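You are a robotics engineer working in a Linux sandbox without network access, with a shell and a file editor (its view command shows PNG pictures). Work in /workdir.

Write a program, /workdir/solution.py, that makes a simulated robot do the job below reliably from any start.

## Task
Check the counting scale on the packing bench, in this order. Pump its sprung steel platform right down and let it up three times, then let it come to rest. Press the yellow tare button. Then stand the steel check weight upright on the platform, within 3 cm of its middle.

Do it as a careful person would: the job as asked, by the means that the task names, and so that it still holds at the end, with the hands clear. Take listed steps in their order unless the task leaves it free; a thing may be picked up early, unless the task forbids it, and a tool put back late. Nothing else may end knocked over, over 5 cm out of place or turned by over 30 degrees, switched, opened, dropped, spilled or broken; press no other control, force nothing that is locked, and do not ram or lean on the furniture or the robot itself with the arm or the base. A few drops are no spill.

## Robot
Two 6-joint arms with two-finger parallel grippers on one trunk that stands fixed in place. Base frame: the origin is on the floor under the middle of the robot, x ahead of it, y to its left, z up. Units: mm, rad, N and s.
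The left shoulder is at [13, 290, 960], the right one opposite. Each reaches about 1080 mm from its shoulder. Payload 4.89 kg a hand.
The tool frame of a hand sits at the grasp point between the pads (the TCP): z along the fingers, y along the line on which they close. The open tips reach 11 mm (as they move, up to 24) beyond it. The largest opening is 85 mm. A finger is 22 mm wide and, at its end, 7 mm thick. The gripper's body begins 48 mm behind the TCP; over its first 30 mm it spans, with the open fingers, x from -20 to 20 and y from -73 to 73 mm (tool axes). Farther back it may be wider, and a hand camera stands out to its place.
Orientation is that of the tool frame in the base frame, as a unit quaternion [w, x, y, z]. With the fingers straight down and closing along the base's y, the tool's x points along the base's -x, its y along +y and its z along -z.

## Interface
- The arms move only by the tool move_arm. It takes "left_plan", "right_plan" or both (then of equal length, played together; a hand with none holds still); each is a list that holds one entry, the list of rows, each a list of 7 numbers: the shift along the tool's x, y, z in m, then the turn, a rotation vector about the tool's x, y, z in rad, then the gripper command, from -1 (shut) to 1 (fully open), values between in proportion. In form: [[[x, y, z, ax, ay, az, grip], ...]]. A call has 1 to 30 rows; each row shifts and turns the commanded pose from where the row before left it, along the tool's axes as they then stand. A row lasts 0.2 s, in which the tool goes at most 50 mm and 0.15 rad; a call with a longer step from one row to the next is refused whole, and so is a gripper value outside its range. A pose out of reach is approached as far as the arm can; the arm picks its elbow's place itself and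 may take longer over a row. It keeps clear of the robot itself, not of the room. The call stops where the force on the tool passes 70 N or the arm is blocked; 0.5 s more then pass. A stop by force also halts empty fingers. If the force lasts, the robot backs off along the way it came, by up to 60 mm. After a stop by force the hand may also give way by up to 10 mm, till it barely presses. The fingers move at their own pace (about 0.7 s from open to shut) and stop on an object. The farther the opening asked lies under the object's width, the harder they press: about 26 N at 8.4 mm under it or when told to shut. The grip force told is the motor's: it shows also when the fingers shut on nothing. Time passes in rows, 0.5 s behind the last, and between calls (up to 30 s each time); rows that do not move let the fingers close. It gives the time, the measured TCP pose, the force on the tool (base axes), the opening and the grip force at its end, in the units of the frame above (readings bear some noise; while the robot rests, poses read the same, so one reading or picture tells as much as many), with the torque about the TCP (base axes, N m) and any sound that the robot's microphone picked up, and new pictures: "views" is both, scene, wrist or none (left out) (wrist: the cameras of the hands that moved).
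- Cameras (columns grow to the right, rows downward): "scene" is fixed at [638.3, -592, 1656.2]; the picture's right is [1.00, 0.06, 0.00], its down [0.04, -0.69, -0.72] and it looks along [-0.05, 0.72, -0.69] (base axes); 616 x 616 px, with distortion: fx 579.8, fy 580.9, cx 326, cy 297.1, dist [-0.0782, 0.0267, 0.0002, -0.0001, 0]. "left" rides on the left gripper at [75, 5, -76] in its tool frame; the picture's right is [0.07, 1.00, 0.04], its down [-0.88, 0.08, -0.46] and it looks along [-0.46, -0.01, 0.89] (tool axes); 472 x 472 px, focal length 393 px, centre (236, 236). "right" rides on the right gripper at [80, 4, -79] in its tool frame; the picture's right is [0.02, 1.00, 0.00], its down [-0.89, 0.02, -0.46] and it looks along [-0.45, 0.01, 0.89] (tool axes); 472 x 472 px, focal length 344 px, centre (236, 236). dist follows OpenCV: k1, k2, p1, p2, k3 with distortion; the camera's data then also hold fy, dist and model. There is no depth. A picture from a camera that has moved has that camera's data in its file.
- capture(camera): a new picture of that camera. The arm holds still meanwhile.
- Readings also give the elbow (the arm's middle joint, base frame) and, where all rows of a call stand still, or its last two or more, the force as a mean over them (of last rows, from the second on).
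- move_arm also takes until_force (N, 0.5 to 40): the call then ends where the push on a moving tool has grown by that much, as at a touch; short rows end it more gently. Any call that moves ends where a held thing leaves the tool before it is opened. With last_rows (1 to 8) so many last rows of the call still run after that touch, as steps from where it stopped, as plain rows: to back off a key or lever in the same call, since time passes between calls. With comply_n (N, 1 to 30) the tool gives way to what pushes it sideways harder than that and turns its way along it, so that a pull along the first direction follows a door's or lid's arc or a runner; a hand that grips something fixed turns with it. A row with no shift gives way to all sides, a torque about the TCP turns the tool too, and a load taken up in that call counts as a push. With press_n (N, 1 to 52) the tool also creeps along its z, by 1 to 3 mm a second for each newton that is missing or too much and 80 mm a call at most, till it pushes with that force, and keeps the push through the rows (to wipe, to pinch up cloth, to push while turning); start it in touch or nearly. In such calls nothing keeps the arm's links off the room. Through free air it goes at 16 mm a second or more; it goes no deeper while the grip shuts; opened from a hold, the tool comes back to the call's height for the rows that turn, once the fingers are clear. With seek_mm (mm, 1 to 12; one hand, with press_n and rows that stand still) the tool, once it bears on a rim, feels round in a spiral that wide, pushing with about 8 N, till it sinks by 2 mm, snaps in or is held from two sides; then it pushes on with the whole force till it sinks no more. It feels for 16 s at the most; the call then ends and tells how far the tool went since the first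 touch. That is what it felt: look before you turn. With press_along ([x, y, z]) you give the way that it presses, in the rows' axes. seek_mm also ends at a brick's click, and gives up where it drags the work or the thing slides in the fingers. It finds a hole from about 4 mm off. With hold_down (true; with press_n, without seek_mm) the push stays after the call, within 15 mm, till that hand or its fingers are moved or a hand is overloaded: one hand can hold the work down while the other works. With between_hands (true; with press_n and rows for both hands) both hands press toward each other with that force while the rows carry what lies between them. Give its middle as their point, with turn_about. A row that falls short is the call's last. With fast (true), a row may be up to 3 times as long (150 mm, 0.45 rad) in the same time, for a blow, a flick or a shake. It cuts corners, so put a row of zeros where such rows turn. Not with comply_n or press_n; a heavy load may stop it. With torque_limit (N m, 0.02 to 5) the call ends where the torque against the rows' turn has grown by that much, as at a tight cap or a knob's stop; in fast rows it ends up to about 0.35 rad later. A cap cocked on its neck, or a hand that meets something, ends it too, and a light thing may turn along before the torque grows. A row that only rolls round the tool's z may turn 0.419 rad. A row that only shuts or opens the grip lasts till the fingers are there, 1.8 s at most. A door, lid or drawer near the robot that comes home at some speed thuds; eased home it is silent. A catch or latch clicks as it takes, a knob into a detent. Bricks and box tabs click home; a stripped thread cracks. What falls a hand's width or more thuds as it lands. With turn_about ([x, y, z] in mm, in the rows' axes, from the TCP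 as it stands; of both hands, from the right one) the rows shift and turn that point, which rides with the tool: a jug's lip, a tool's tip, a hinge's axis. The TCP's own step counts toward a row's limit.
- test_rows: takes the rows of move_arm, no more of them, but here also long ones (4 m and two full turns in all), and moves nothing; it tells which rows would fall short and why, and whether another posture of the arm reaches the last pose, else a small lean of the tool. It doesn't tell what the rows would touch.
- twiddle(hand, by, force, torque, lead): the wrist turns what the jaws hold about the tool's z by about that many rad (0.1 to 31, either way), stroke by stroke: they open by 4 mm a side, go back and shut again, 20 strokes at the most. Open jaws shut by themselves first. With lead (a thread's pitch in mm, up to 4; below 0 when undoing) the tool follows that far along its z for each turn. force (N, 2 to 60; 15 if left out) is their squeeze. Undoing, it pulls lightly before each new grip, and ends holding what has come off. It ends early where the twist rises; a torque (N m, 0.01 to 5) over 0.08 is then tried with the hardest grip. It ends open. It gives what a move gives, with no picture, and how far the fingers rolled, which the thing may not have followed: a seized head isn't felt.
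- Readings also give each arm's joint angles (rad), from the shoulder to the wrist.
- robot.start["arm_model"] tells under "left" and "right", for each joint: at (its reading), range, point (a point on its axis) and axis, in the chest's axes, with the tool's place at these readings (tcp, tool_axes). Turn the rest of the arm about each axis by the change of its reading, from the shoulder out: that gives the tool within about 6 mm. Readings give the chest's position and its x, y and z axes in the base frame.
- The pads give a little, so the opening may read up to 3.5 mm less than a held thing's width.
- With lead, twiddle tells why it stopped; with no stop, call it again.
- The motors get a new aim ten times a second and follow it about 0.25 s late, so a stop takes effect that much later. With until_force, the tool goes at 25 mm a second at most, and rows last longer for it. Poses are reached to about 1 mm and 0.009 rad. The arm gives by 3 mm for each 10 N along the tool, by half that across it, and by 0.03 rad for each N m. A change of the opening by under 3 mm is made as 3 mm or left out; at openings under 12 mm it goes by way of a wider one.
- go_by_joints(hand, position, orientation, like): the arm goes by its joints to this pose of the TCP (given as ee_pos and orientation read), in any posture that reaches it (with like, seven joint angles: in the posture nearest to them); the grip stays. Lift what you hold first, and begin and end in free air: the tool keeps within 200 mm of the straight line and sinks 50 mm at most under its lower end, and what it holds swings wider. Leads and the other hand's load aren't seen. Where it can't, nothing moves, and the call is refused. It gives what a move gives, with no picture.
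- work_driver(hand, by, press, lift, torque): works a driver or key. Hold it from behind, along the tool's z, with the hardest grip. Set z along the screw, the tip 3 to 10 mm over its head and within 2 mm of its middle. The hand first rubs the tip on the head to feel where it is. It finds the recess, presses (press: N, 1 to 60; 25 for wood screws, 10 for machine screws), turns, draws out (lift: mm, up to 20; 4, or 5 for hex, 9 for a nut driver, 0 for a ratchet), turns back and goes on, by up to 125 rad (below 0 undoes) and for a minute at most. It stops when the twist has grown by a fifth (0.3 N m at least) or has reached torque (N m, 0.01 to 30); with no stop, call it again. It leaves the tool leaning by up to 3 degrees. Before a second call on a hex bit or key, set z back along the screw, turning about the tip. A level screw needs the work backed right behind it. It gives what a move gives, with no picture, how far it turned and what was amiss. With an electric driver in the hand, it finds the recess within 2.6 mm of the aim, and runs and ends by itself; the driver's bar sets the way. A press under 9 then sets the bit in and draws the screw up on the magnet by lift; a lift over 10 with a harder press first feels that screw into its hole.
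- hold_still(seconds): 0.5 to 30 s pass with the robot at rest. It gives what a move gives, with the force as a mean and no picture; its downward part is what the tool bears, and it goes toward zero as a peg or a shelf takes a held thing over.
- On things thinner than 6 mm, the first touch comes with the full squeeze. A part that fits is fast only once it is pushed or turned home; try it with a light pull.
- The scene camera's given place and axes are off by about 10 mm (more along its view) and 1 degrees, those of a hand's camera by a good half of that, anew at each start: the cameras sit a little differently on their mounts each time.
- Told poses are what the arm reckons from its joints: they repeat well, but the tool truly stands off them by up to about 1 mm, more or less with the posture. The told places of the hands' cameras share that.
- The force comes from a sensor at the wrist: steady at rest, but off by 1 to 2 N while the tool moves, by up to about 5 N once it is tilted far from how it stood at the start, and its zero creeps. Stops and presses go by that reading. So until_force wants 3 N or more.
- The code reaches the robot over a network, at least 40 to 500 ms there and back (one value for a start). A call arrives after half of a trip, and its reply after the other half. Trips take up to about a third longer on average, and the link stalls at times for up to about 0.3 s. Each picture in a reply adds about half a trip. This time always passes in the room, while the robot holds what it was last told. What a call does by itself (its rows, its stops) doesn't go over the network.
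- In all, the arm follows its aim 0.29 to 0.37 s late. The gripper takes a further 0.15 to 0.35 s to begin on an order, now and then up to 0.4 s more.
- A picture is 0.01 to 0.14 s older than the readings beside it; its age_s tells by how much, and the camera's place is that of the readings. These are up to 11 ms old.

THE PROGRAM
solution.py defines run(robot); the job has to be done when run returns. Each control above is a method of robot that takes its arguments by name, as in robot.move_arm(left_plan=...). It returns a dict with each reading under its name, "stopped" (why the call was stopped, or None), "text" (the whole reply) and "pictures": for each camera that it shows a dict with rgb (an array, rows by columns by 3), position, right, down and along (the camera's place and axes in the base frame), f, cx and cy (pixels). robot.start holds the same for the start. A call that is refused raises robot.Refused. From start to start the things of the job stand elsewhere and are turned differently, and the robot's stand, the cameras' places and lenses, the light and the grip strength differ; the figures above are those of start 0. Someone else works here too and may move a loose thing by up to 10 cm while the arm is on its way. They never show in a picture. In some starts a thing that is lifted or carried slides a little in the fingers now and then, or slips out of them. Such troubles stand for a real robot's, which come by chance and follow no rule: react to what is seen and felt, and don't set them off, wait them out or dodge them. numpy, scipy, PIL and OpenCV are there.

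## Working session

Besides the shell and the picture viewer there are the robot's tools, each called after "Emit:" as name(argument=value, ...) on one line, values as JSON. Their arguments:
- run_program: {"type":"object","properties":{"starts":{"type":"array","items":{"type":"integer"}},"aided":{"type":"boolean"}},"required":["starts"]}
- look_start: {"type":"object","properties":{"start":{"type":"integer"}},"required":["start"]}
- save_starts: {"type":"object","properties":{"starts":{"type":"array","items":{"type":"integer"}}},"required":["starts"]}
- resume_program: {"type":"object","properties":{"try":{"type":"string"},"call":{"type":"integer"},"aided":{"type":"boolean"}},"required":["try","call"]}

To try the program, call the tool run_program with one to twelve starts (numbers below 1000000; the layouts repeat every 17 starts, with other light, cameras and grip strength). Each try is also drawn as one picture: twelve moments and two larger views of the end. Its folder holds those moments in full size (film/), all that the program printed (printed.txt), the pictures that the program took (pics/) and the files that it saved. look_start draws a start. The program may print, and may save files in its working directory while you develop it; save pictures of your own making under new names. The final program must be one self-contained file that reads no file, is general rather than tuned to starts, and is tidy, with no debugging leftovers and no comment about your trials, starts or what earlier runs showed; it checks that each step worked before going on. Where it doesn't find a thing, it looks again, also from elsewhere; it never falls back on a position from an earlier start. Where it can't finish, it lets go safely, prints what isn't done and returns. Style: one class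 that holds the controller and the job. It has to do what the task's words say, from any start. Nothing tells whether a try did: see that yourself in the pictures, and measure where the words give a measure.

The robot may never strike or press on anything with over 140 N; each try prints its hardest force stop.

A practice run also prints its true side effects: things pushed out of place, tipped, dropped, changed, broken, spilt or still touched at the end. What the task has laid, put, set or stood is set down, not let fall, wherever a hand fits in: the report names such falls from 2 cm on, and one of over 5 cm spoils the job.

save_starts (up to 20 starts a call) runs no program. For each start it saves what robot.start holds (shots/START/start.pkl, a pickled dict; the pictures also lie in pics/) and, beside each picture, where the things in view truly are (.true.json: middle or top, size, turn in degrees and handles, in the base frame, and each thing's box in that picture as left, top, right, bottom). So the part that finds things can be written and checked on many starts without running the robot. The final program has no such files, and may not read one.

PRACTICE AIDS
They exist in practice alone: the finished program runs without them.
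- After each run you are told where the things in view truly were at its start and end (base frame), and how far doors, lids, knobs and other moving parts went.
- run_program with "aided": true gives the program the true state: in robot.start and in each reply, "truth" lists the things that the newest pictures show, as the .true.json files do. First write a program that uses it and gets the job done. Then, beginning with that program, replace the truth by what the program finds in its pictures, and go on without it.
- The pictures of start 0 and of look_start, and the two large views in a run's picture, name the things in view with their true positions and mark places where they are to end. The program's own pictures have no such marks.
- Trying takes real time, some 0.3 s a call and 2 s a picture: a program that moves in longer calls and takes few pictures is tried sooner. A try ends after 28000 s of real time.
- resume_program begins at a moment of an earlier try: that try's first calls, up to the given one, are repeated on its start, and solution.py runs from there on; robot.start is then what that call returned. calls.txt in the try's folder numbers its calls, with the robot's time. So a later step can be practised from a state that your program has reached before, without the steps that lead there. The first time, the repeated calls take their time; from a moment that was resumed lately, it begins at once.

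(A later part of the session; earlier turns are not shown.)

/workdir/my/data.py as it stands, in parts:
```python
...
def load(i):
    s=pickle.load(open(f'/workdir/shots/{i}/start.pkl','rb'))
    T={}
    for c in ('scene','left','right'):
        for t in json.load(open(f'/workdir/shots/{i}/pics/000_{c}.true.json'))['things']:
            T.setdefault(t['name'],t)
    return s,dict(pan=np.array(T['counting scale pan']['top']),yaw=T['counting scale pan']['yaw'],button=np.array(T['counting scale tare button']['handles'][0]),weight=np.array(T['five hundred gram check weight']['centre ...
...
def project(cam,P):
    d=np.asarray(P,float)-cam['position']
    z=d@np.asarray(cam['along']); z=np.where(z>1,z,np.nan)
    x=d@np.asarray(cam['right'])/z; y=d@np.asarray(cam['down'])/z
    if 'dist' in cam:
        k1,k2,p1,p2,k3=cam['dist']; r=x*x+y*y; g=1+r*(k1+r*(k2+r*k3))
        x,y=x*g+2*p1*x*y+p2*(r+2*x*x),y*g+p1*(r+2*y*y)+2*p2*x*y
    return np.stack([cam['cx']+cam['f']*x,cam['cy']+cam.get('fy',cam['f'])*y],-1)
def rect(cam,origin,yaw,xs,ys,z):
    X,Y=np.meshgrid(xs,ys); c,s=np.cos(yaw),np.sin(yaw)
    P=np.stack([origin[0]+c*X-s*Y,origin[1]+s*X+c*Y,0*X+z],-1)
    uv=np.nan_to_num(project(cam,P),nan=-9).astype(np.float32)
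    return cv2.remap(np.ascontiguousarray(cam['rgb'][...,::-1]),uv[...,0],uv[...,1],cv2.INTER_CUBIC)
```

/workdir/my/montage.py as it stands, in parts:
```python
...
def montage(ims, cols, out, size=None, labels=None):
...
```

View /workdir/my/m0.png

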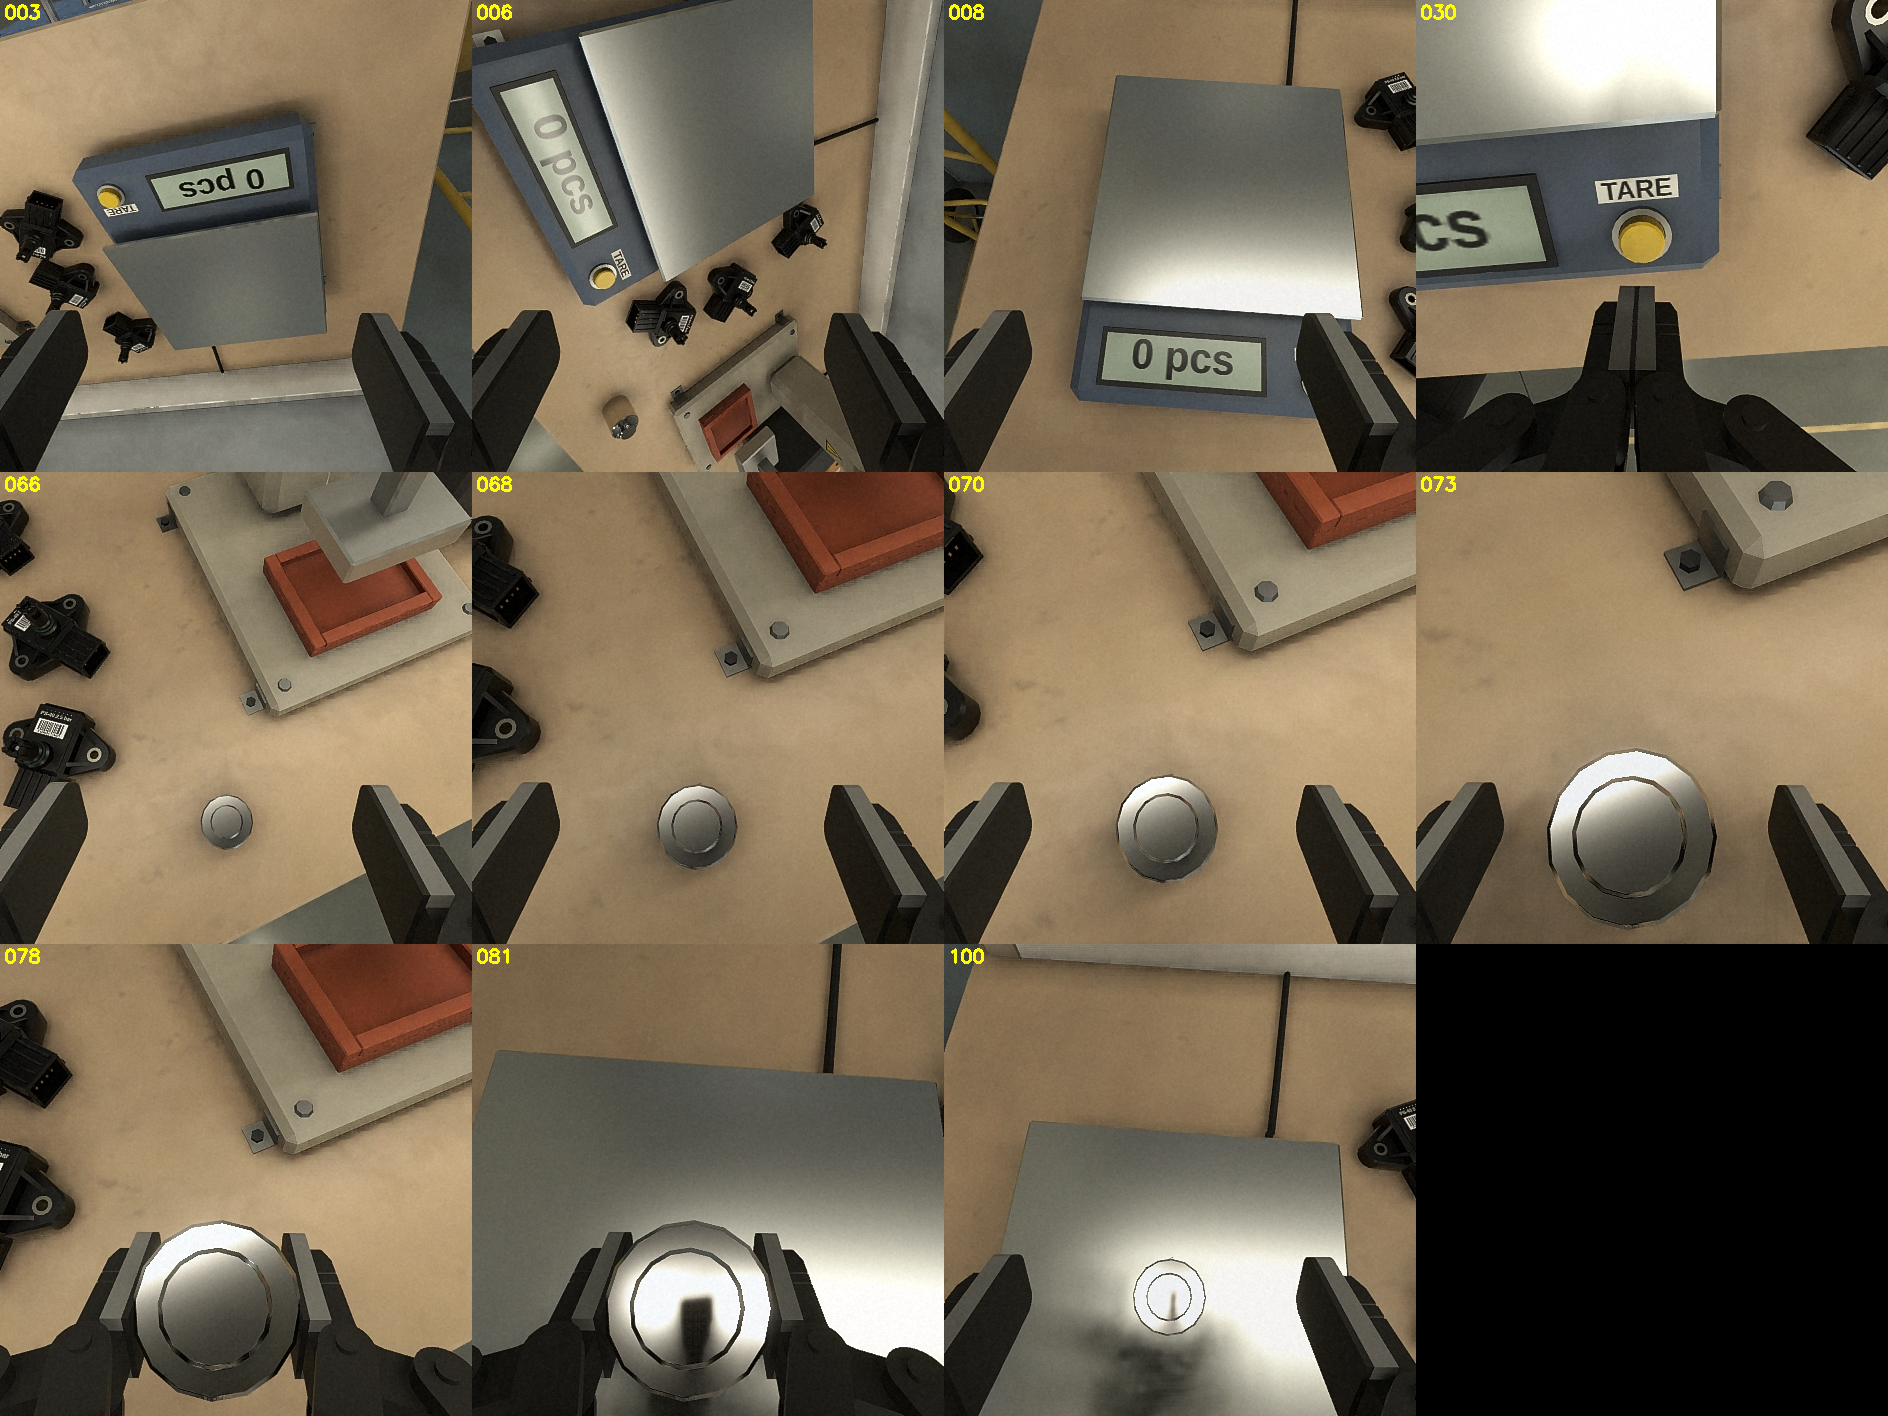

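```bash
cd /workdir; cat >> my/data.py <<'E'
def loadpic(path):
    c=json.load(open(path[:-4]+'.json'))
    c={k:(np.array(v) if isinstance(v,list) else v) for k,v in c.items()}
    c['rgb']=cv2.imread(path)[...,::-1].copy(); return c
E
python3 - <<'E'
import sys; sys.path.insert(0,'/workdir/my')
from data import *; from montage import montage
from scipy.optimize import least_squares
from scipy.spatial.transform import Rotation as Rot
D='/workdir/runs/007_start0/pics/'
# rough hand-picked corners, refined by cornerSubPix
pts={'003':{'pan--':(318,211),'pan+-':(103,244),'pan++':(175,349),'pan-+':(326,333),'d--':(289,153),'d+-':(151,178),'d++':(161,205),'d-+':(289,187),'b':(109,199)},
'006':{'pan--':(108,38),'pan+-':(194,280),'pan++':(342,194),'d--':(26,92),'d+-':(104,243),'d++':(141,223),'d-+':(78,77),'b':(132,277)},
'008':{'pan--':(139,298),'pan+-':(418,317),'pan++':(396,90),'pan-+':(172,75),'d--':(158,382),'d+-':(318,391),'d++':(317,343),'d-+':(163,333)}}
cams={k:loadpic(D+k+'_right.png') for k in pts}
for k in pts:
    g=cv2.cvtColor(cams[k]['rgb'],cv2.COLOR_RGB2GRAY)
    for n,p in pts[k].items():
        if n[0]=='d':
            pts[k][n]=cv2.cornerSubPix(g,np.float32([[p]]),(3,3),(-1,-1),(3,30,0.01))[0,0]
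def fix(c,e):
    A=np.stack([c['right'],c['down'],c['along']],1); B=A@Rot.from_rotvec(e[3:]).as_matrix()
    return dict(c,position=c['position']+A@e[:3],right=B[:,0],down=B[:,1],along=B[:,2])
def res(x):
    R=Rot.from_euler('z',x[3]).as_matrix(); r=[]
    for k in pts:
        c=fix(cams[k],x[4:10])
        for n,p in pts[k].items():
            if n[0]=='p': m=[120*(1 if n[3]=='+' else -1),120*(1 if n[4]=='+' else -1),0]
            elif n[0]=='d': m=[x[11] if n[1]=='+' else x[10],x[13] if n[2]=='+' else x[12],x[14]]
            else: m=x[15:18]
            r+=list(project(c,x[:3]+R@m)-0.5-p)
    return np.r_[r,x[4:7]/5*.5,x[7:10]/0.01*.5]
x=least_squares(res,[736,252,960,-0.7,0,0,0,0,0,0,-100,40,-200,-150,-20,90,-180,-13],x_scale='jac').x
np.set_printoptions(suppress=True,precision=3); print(x, np.degrees(x[3])); print(res(x).round(1))
ims=[rect(fix(cams[k],x[4:10]),x[:3],x[3],np.arange(-160,160,.5),np.arange(160,-250,-.5),x[2]+x[14]) for k in ('003','008','006')]
for im in ims:
    for X in range(-150,160,50): cv2.line(im,((X+160)*2,0),((X+160)*2,900),(0,0,255),1)
    for Y in range(-250,160,50): cv2.line(im,(0,(160-Y)*2),(900,(160-Y)*2),(0,0,255),1)
montage(ims,3,'/workdir/my/m0.png')
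for k,zw in (('068',0),('070',0),('073',0)):
    c=fix(loadpic(D+k+'_right.png'),x[4:10]); print(k,c['position']-[857,-161,880])
    for z in (43,53):
        im=rect(c,[857,-161],0,np.arange(-30,30,.1),np.arange(-30,30,.1),880+z)
        pol=cv2.warpPolar(cv2.cvtColor(im,6),(300,360),(300,300),300,0).astype(float)
        g=np.abs(np.diff(pol,axis=1)).mean(0); print(z,[(i/10,round(g[i],1)) for i in range(90,260) if g[i]==g[i-4:i+5].max() and g[i]>1])
E
```

```text
[ 728.457  245.283  969.01    -0.688   -0.921    4.13     4.644   -0.
   -0.003    0.006  -98.336   38.274 -184.693 -146.105  -18.224   86.201
 -175.217  -12.08 ] -39.39938690192483
[-2.4  1.  -0.1  3.1 -0.3 -1.4 -0.3 -2.2 -4.4 -2.2  0.7 -0.6  3.5  2.6
  1.1 -1.   1.1 -1.   1.  -1.7 -1.   0.8 -1.1 -0.7  0.4 -0.2  0.7  0.1
  0.5  0.4  0.1 -0.1  0.9  1.2 -1.4  0.2  0.3  1.1 -0.4 -0.4  0.9  0.1
 -1.6 -2.2  1.1  0.8  0.9  1.1 -0.9  1.1 -0.1  0.4  0.5 -0.  -0.2  0.3]
068 [  0.294  -1.041 232.701]
43 [(10.7, np.float64(2.3)), (11.9, np.float64(2.3)), (12.9, np.float64(2.2)), (13.8, np.float64(2.0)), (15.9, np.float64(5.5)), (16.6, np.float64(5.0)), (18.8, np.float64(2.9)), (19.6, np.float64(2.5)), (20.2, np.float64(2.4)), (21.8, np.float64(1.9)), (23.8, np.float64(1.6)), (24.9, np.float64(1.1)), (25.0, np.float64(1.1))]
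53 [(10.5, np.float64(2.4)), (11.3, np.float64(2.7)), (12.4, np.float64(2.2)), (12.9, np.float64(2.2)), (13.5, np.float64(2.2)), (15.0, np.float64(5.9)), (15.6, np.float64(5.2)), (17.7, np.float64(3.1)), (18.5, np.float64(2.6)), (19.1, np.float64(2.6)), (20.8, np.float64(1.9)), (21.5, np.float64(1.8)), (22.3, np.float64(1.6)), (23.6, np.float64(1.1))]
070 [  0.293  -1.642 192.601]
43 [(9.2, np.float64(6.6)), (10.8, np.float64(3.2)), (12.1, np.float64(2.8)), (14.5, np.float64(2.2)), (15.0, np.float64(2.6)), (16.2, np.float64(6.2)), (18.8, np.float64(3.2)), (19.5, np.float64(2.7)), (20.2, np.float64(3.0)), (21.0, np.float64(2.6)), (21.8, np.float64(2.5)), (22.3, np.float64(2.0)), (23.7, np.float64(2.4)), (24.7, np.float64(1.5))]
53 [(10.5, np.float64(3.6)), (11.3, np.float64(3.0)), (12.1, np.float64(2.7)), (13.5, np.float64(2.4)), (15.0, np.float64(7.2)), (15.9, np.float64(6.0)), (17.5, np.float64(3.3)), (18.1, np.float64(3.1)), (18.8, np.float64(3.3)), (19.5, np.float64(2.7)), (20.2, np.float64(2.7)), (20.8, np.float64(2.2)), (22.1, np.float64(2.4))]
073 [  0.29   -1.542 134.102]
43 [(9.3, np.float64(9.0)), (10.2, np.float64(4.0)), (10.9, np.float64(3.4)), (11.8, np.float64(3.5)), (12.9, np.float64(3.1)), (13.7, np.float64(3.3)), (14.8, np.float64(3.2)), (15.8, np.float64(6.6)), (16.6, np.float64(5.6)), (17.4, np.float64(4.7)), (18.0, np.float64(5.3)), (18.8, np.float64(4.2)), (21.0, np.float64(3.0)), (22.6, np.float64(3.3)), (23.6, np.float64(3.0)), (24.4, np.float64(3.6))]
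53 [(10.4, np.float64(3.7)), (11.1, np.float64(3.2)), (12.0, np.float64(3.9)), (12.9, np.float64(3.8)), (14.1, np.float64(8.3)), (14.7, np.float64(5.8)), (15.9, np.float64(5.8)), (17.0, np.float64(4.7)), (17.9, np.float64(3.1)), (18.6, np.float64(3.4)), (19.9, np.float64(3.8)), (21.0, np.float64(3.5)), (21.7, np.float64(3.7)), (23.3, np.float64(1.0)), (24.9, np.float64(2.8))]
```

View /workdir/my/m0.png

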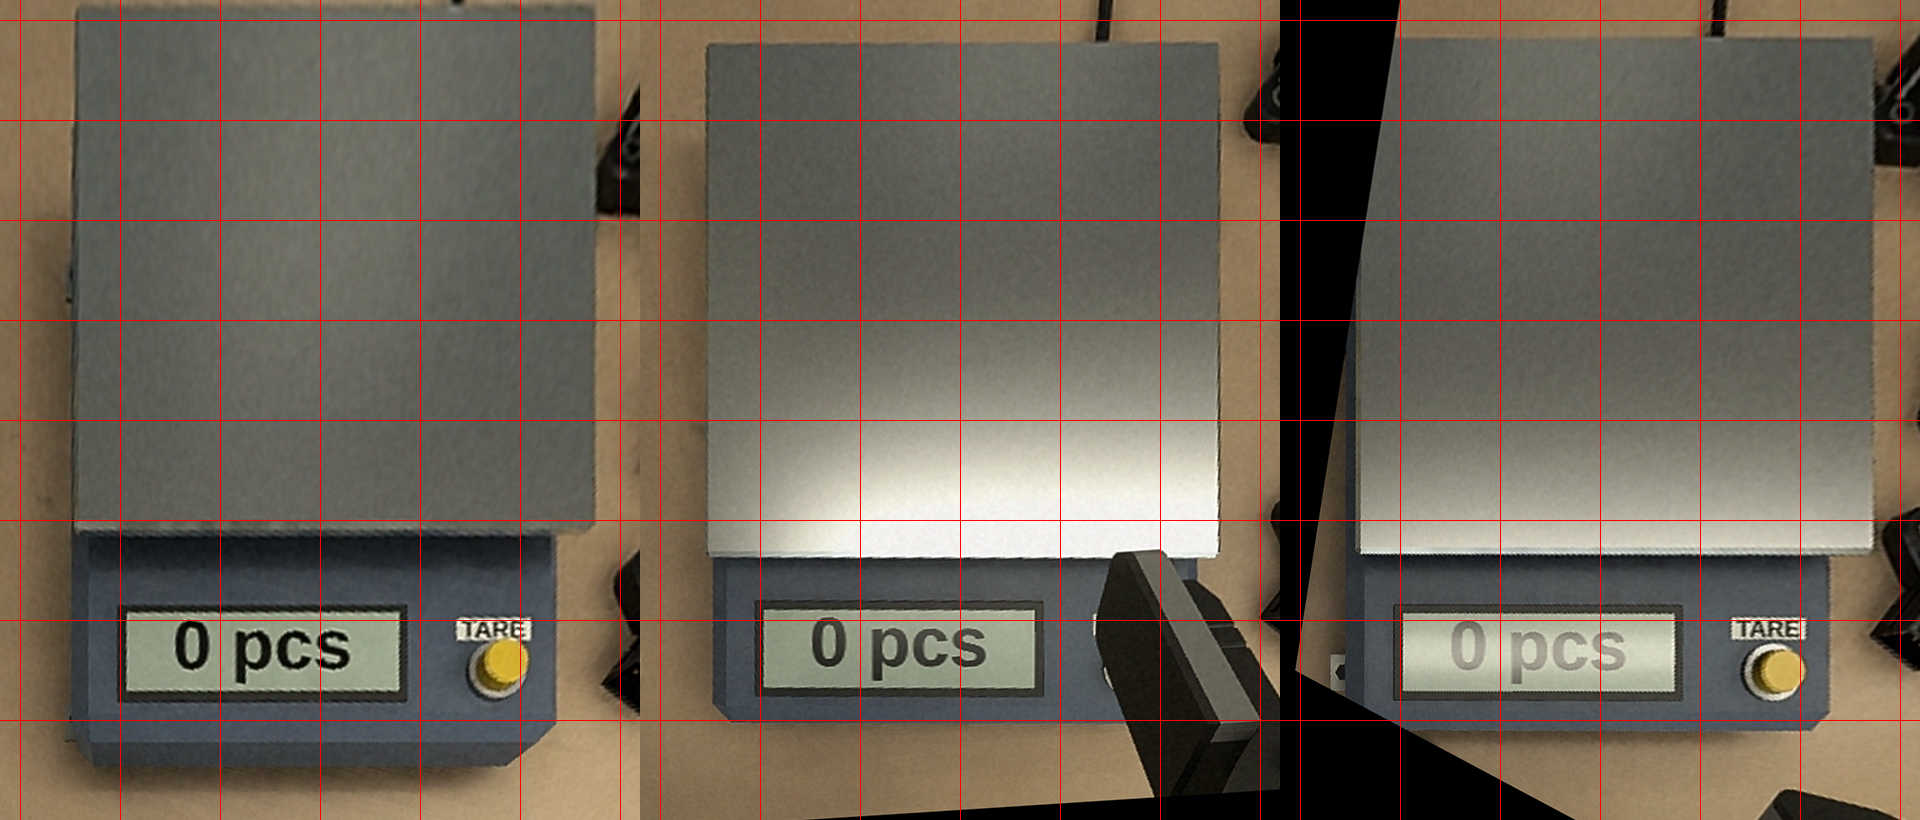

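```bash
cd /workdir; cat > my/measure.py <<'E'
import sys; sys.path.insert(0,'/workdir/my')
from data import *; from montage import montage
from scipy.optimize import least_squares
from scipy.spatial.transform import Rotation as Rot
D='/workdir/runs/007_start0/pics/'
pts={'003':{'pan--':(318,211),'pan+-':(103,244),'pan++':(175,349),'pan-+':(326,333),'d--':(289,153),'d+-':(151,178),'d++':(161,205),'d-+':(289,187),'b':(109,199)},
'006':{'pan--':(108,38),'pan+-':(194,280),'pan++':(342,194),'d--':(26,92),'d+-':(104,243),'d++':(141,223),'d-+':(78,77),'b':(132,277)},
'008':{'pan--':(139,298),'pan+-':(418,317),'pan++':(396,90),'pan-+':(172,75),'d--':(158,382),'d+-':(318,391),'d++':(317,343),'d-+':(163,333)},
'030':{'d+-':(130,256),'d++':(112,186),'b':(226,242),'pan+-':(299,112)}}
cams={k:loadpic(D+k+'_right.png') for k in pts}
for k in pts:
    g=cv2.cvtColor(cams[k]['rgb'],cv2.COLOR_RGB2GRAY)
    for n,p in pts[k].items():
        if n[0]=='d':
            pts[k][n]=cv2.cornerSubPix(g,np.float32([[p]]),(3,3),(-1,-1),(3,30,0.01))[0,0]
def fix(c,e):
    A=np.stack([c['right'],c['down'],c['along']],1); B=A@Rot.from_rotvec(e[3:]).as_matrix()
    return dict(c,position=c['position']+A@e[:3],right=B[:,0],down=B[:,1],along=B[:,2])
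def res(x):
    R=Rot.from_euler('z',x[3]).as_matrix(); r=[]
    for k in pts:
        c=fix(cams[k],x[4:10])
        for n,p in pts[k].items():
            if n[0]=='p': m=[x[18]*(1 if n[3]=='+' else -1),x[19]*(1 if n[4]=='+' else -1),0]
            elif n[0]=='d': m=[x[11] if n[1]=='+' else x[10],x[13] if n[2]=='+' else x[12],x[14]]
            else: m=x[15:18]
            r+=list(project(c,x[:3]+R@m)-0.5-p)
    return np.r_[r,x[4:7]/5*.5,x[7:10]/0.01*.5]
x=least_squares(res,[736,252,960,-0.7,0,0,0,0,0,0,-100,40,-200,-150,-20,90,-180,-13,125,125],x_scale='jac',loss='soft_l1').x
np.set_printoptions(suppress=True,precision=3); print(x, np.degrees(x[3])); print(res(x).round(1))
ims=[]
for k in ('068','070','073'):
    c=fix(loadpic(D+k+'_right.png'),x[4:10]); print(k,c['position']-[857,-161,880])
    for z in (43,53):
        im=rect(c,[857,-161],0,np.arange(-30,30,.2),np.arange(-30,30,.2),880+z)
        for r in (21,13): cv2.circle(im,(150,150),r*5,(0,0,255),1)
        ims.append(im)
montage(ims,6,'/workdir/my/m0.png')
E
python3 my/measure.py
```

```text
[ 737.035  252.012  956.834   -0.69     3.004    0.795    7.61     0.002
   -0.011    0.008 -101.141   39.473 -190.478 -150.725  -19.811   89.887
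 -181.589  -12.99   123.448  124.106] -39.526822800739104
[-2.9  1.8 -0.2  4.   0.4 -0.2  0.2 -0.7 -5.3 -1.9  0.4 -0.1  3.3  3.
  0.5 -0.7 -0.3 -0.6  0.1 -1.2 -1.2  0.6 -0.2 -1.   0.4  0.   0.4 -0.6
  0.1 -0.2 -0.3  0.2  0.3  1.8 -0.6 -0.3 -0.3  1.1 -0.5 -0.6  2.2  0.8
 -0.8 -3.6  0.4 -0.1  0.3  0.5 -0.   0.3 -0.1  2.8  0.4 -0.4 -0.5 -0.3
  0.4 -0.   0.3  0.1  0.8  0.1 -0.6  0.4]
068 [  5.728  -2.723 230.98 ]
070 [  5.728  -3.323 190.879]
073 [  5.724  -3.225 132.379]
```

View /workdir/my/m0.png

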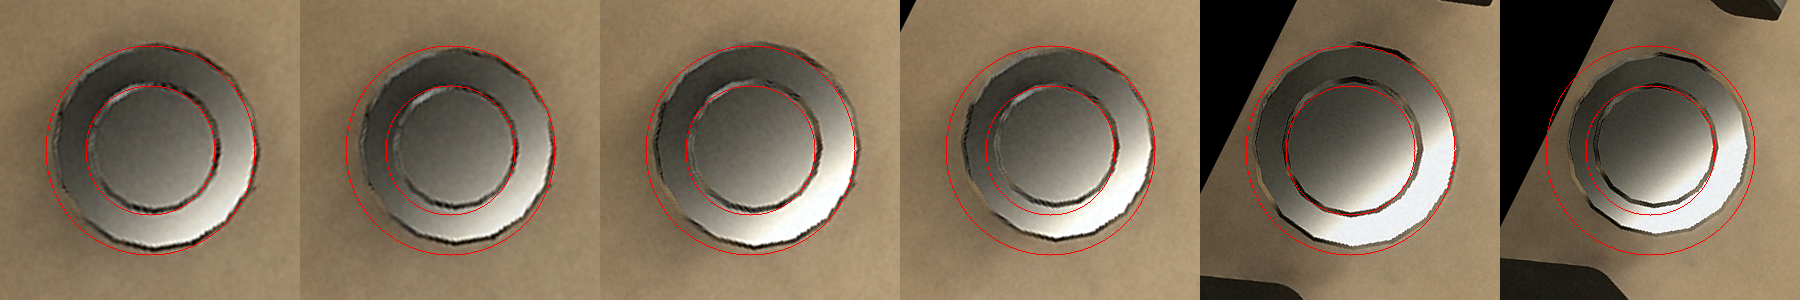

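```bash
cd /workdir; cat > solution.py <<'E'
import numpy as np, pickle
from scipy.spatial.transform import Rotation
UP=np.array([0,0,1.]); FINGERS_DOWN=np.diag([-1.,1,-1])
class Job:
    def __init__(s,robot):
        s.robot=robot; s.state=robot.start; s.hand='right'; s.grip=1.
        m=robot.start['arm_model'][s.hand]; pts=np.array(m['point'])+robot.start['chest position']
        s.base=pts[0]; s.side=(pts[6]-pts[0])@m['axis'][1]
        p,R=s.tool(); D=s.attitude([*p,0,0,0]).T@R
        s.aim=np.array([*p,0,0,np.arctan2(D[1,0],D[0,0])])
        c=robot.start['pictures'][s.hand]; s.eye=R.T@(c['position']-p); s.gaze=R.T@(c['along']-0.12*c['down'])
        s.log=[]
    def tool(s,h=None):
        h=h or s.hand; w,x,y,z=s.state[h+'_orientation']
        return np.array(s.state[h+'_ee_pos']),Rotation.from_quat([x,y,z,w]).as_matrix()
    def heading(s,p):
        d=np.asarray(p[:2])-s.base[:2]; return np.arctan2(d[1],d[0])-np.arcsin(s.side/np.linalg.norm(d))
    def attitude(s,P):
        return Rotation.from_euler('ZY',[s.heading(P)+P[3],-P[4]]).as_matrix()@FINGERS_DOWN@Rotation.from_euler('z',P[5]).as_matrix()
    def reach(s,P):
        R=s.attitude(P); W=P[:3]-242*R[:,2]; h=s.heading(W); n=np.array([-np.sin(h),np.cos(h),0]); a=np.cross(R[:,2],n); a/=np.linalg.norm(a)
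        return np.linalg.norm(W-100*a-s.side*n-s.base)
    def play(s,rows,h=None,**k):
        for i in range(0,len(rows),30):
            s.state=s.robot.move_arm(**{(h or s.hand)+'_plan':[rows[i:i+30]]},**k)
            if s.state['stopped']: print('stopped',s.state['stopped'][:150],s.state['time']); break
    def go(s,P,step=35,**k):
        P=np.array(P,float); p,R=s.tool(); A=np.r_[p,s.aim[3:]]
        n=int(max(1,np.linalg.norm(P[:3]-p)/step,(np.abs(P-A)[3:].sum()+abs(s.heading(P)-s.heading(A)))/0.125))+3
        w=np.minimum(np.minimum(np.arange(n)+1,n-np.arange(n)),2); rows=[]
        for t in np.cumsum(w)/w.sum():
            Q=A+t*(P-A); S=s.attitude(Q)
            rows.append([*map(float,R.T@(Q[:3]-p)/1000),*map(float,Rotation.from_matrix(R.T@S).as_rotvec()),s.grip]); p,R=Q[:3],S
        s.aim=P; s.play(rows,**k)
        e=np.linalg.norm(s.tool()[0]-P[:3]); r=Rotation.from_matrix(s.tool()[1].T@s.attitude(P)).magnitude()
        if e>3.5 or r>0.03: print('off',P.round(2),round(e,1),round(r,3),round(s.reach(P)))
    def shift(s,d,n=1,still=0,h=None,**k):
        R=s.tool(h)[1]; g=s.grip if h is None else 1.
        s.play([[*map(float,R.T@np.array(d)/1000/n),0,0,0,g]]*n+[[0,0,0,0,0,0,g]]*still,h,**k)
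    def fingers(s,g):
        s.grip=g; s.play([[0,0,0,0,0,0,g]])
    def fit(s,P):
        P=np.array(P,float)
        while s.reach(P)>800:
            h=s.heading(P); P[:2]-=5*np.array([np.cos(h),np.sin(h)])
        return P
    def look_at(s,t,d,att):
        P=np.r_[t,att]
        for _ in range(5): P[:3]=t-s.attitude(P)@(s.eye+d*s.gaze)
        return s.fit(P)
    def snap(s,tag,cam=None):
        cam=cam or s.hand; r=s.robot.capture(camera=cam); T={t['name']:t for t in r['truth']}
        s.log.append(dict(tag=tag,cam=cam,pic=r['pictures'][cam],truth=r['truth'],tool=s.tool()))
        pickle.dump(s.log,open('log.pkl','wb'))
        t=T.get('five hundred gram check weight'); return t and np.array(t['centre'])
    def f(s): return s.state[s.hand+'_wrist_force'][2]
    def press(s,first,step):
        s.shift([0,0,-first],n=3,still=2); out=[(round(float(s.tool()[0][2]),1),s.f())]; tot=first
        while s.f()<52:
            s.shift([0,0,-step],still=2); tot+=step; out.append((round(float(s.tool()[0][2]),1),s.f()))
            if out[-2][0]-out[-1][0]<0.4: break
        print('  press',out); return tot
def run(robot):
    j=Job(robot); T={t['name']:t for t in robot.start['truth']}
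    pan=np.array(T['counting scale pan']['top']); yaw=np.radians(T['counting scale pan']['yaw']); btn=np.array(T['counting scale tare button']['handles'][0]); w=w0=np.array(T['five hundred gram check weight']['centre'])
    S=lambda *p: pan+Rotation.from_euler('z',yaw).apply(p)
    d=np.array([300,300,1330.])-j.tool('left')[0]; j.shift(d,n=int(np.linalg.norm(d)/35)+1,h='left')
    j.go(j.look_at(S(0,-50,0),400,[0,0.25,0])); j.snap('A')
    j.go(j.look_at(S(0,-50,0),370,[0.25,0.85,np.pi])); j.snap('C')
    j.fingers(-1.)
    j.go([*(pan+[0,0,36]),0.25,0.55,np.pi]); t=j.press(10+24,5); j.shift([0,0,t],n=4)
    j.go([*(btn+[0,0,70]),0.25,0.0,np.pi]); j.snap('button')
    j.go([*(btn+[0,0,30]),0.25,0.0,np.pi]); t=j.press(6.5+8,3); j.shift([0,0,t+80],n=4)
    j.fingers(1.); j.snap('scene','scene')
    for k,x in enumerate((220,450,680)):
        j.go(j.fit([*S(x,-300,150),0.25,0.8,np.pi])); v=j.snap('survey%d'%k)
        if v is not None:
            w=v
            if np.abs(w-w0).max()>1: print('moved by survey',k,w-w0)
    j.go(j.fit([*S(min(500,(Rotation.from_euler('z',-yaw).apply(w-pan))[0]-60),-300,110),0.25,0.7,np.pi]))
    for hgt in (110,55,3):
        for _ in range(3):
            j.go([*(w+[0,0,hgt]),0.25,0.68,np.pi],**({'until_force':8,'step':10} if hgt<10 else {})); v=j.snap('hover%d'%hgt)
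            if v is None or np.abs(v-w).max()<2: break
            print('moved at',hgt,v-w); w=v
            j.shift([0,0,110-hgt+1],n=4)
    j.fingers(-1.); j.snap('grasp'); gap=lambda: (j.state['right_finger_gap'],j.state['right_grasp_force'],j.f())
    print('grasp',gap())
    j.go([*(w+[0,0,108]),0.25,0.68,np.pi],step=20); v=j.snap('lift'); print('lift',gap(),v is not None and (v-j.tool()[0]).round())
    j.go([*(pan+[0,0,58]),0.25,0.68,np.pi],step=25); v=j.snap('carry'); print('carry',gap(),v is not None and (v-j.tool()[0]).round())
    j.shift([0,0,-40],n=10,until_force=3); j.shift([0,0,-2],still=2); print('set',gap())
    j.fingers(1.); j.snap('released'); j.shift([0,0,110],n=5); j.snap('placed')
E
```

```text
(no output)
```

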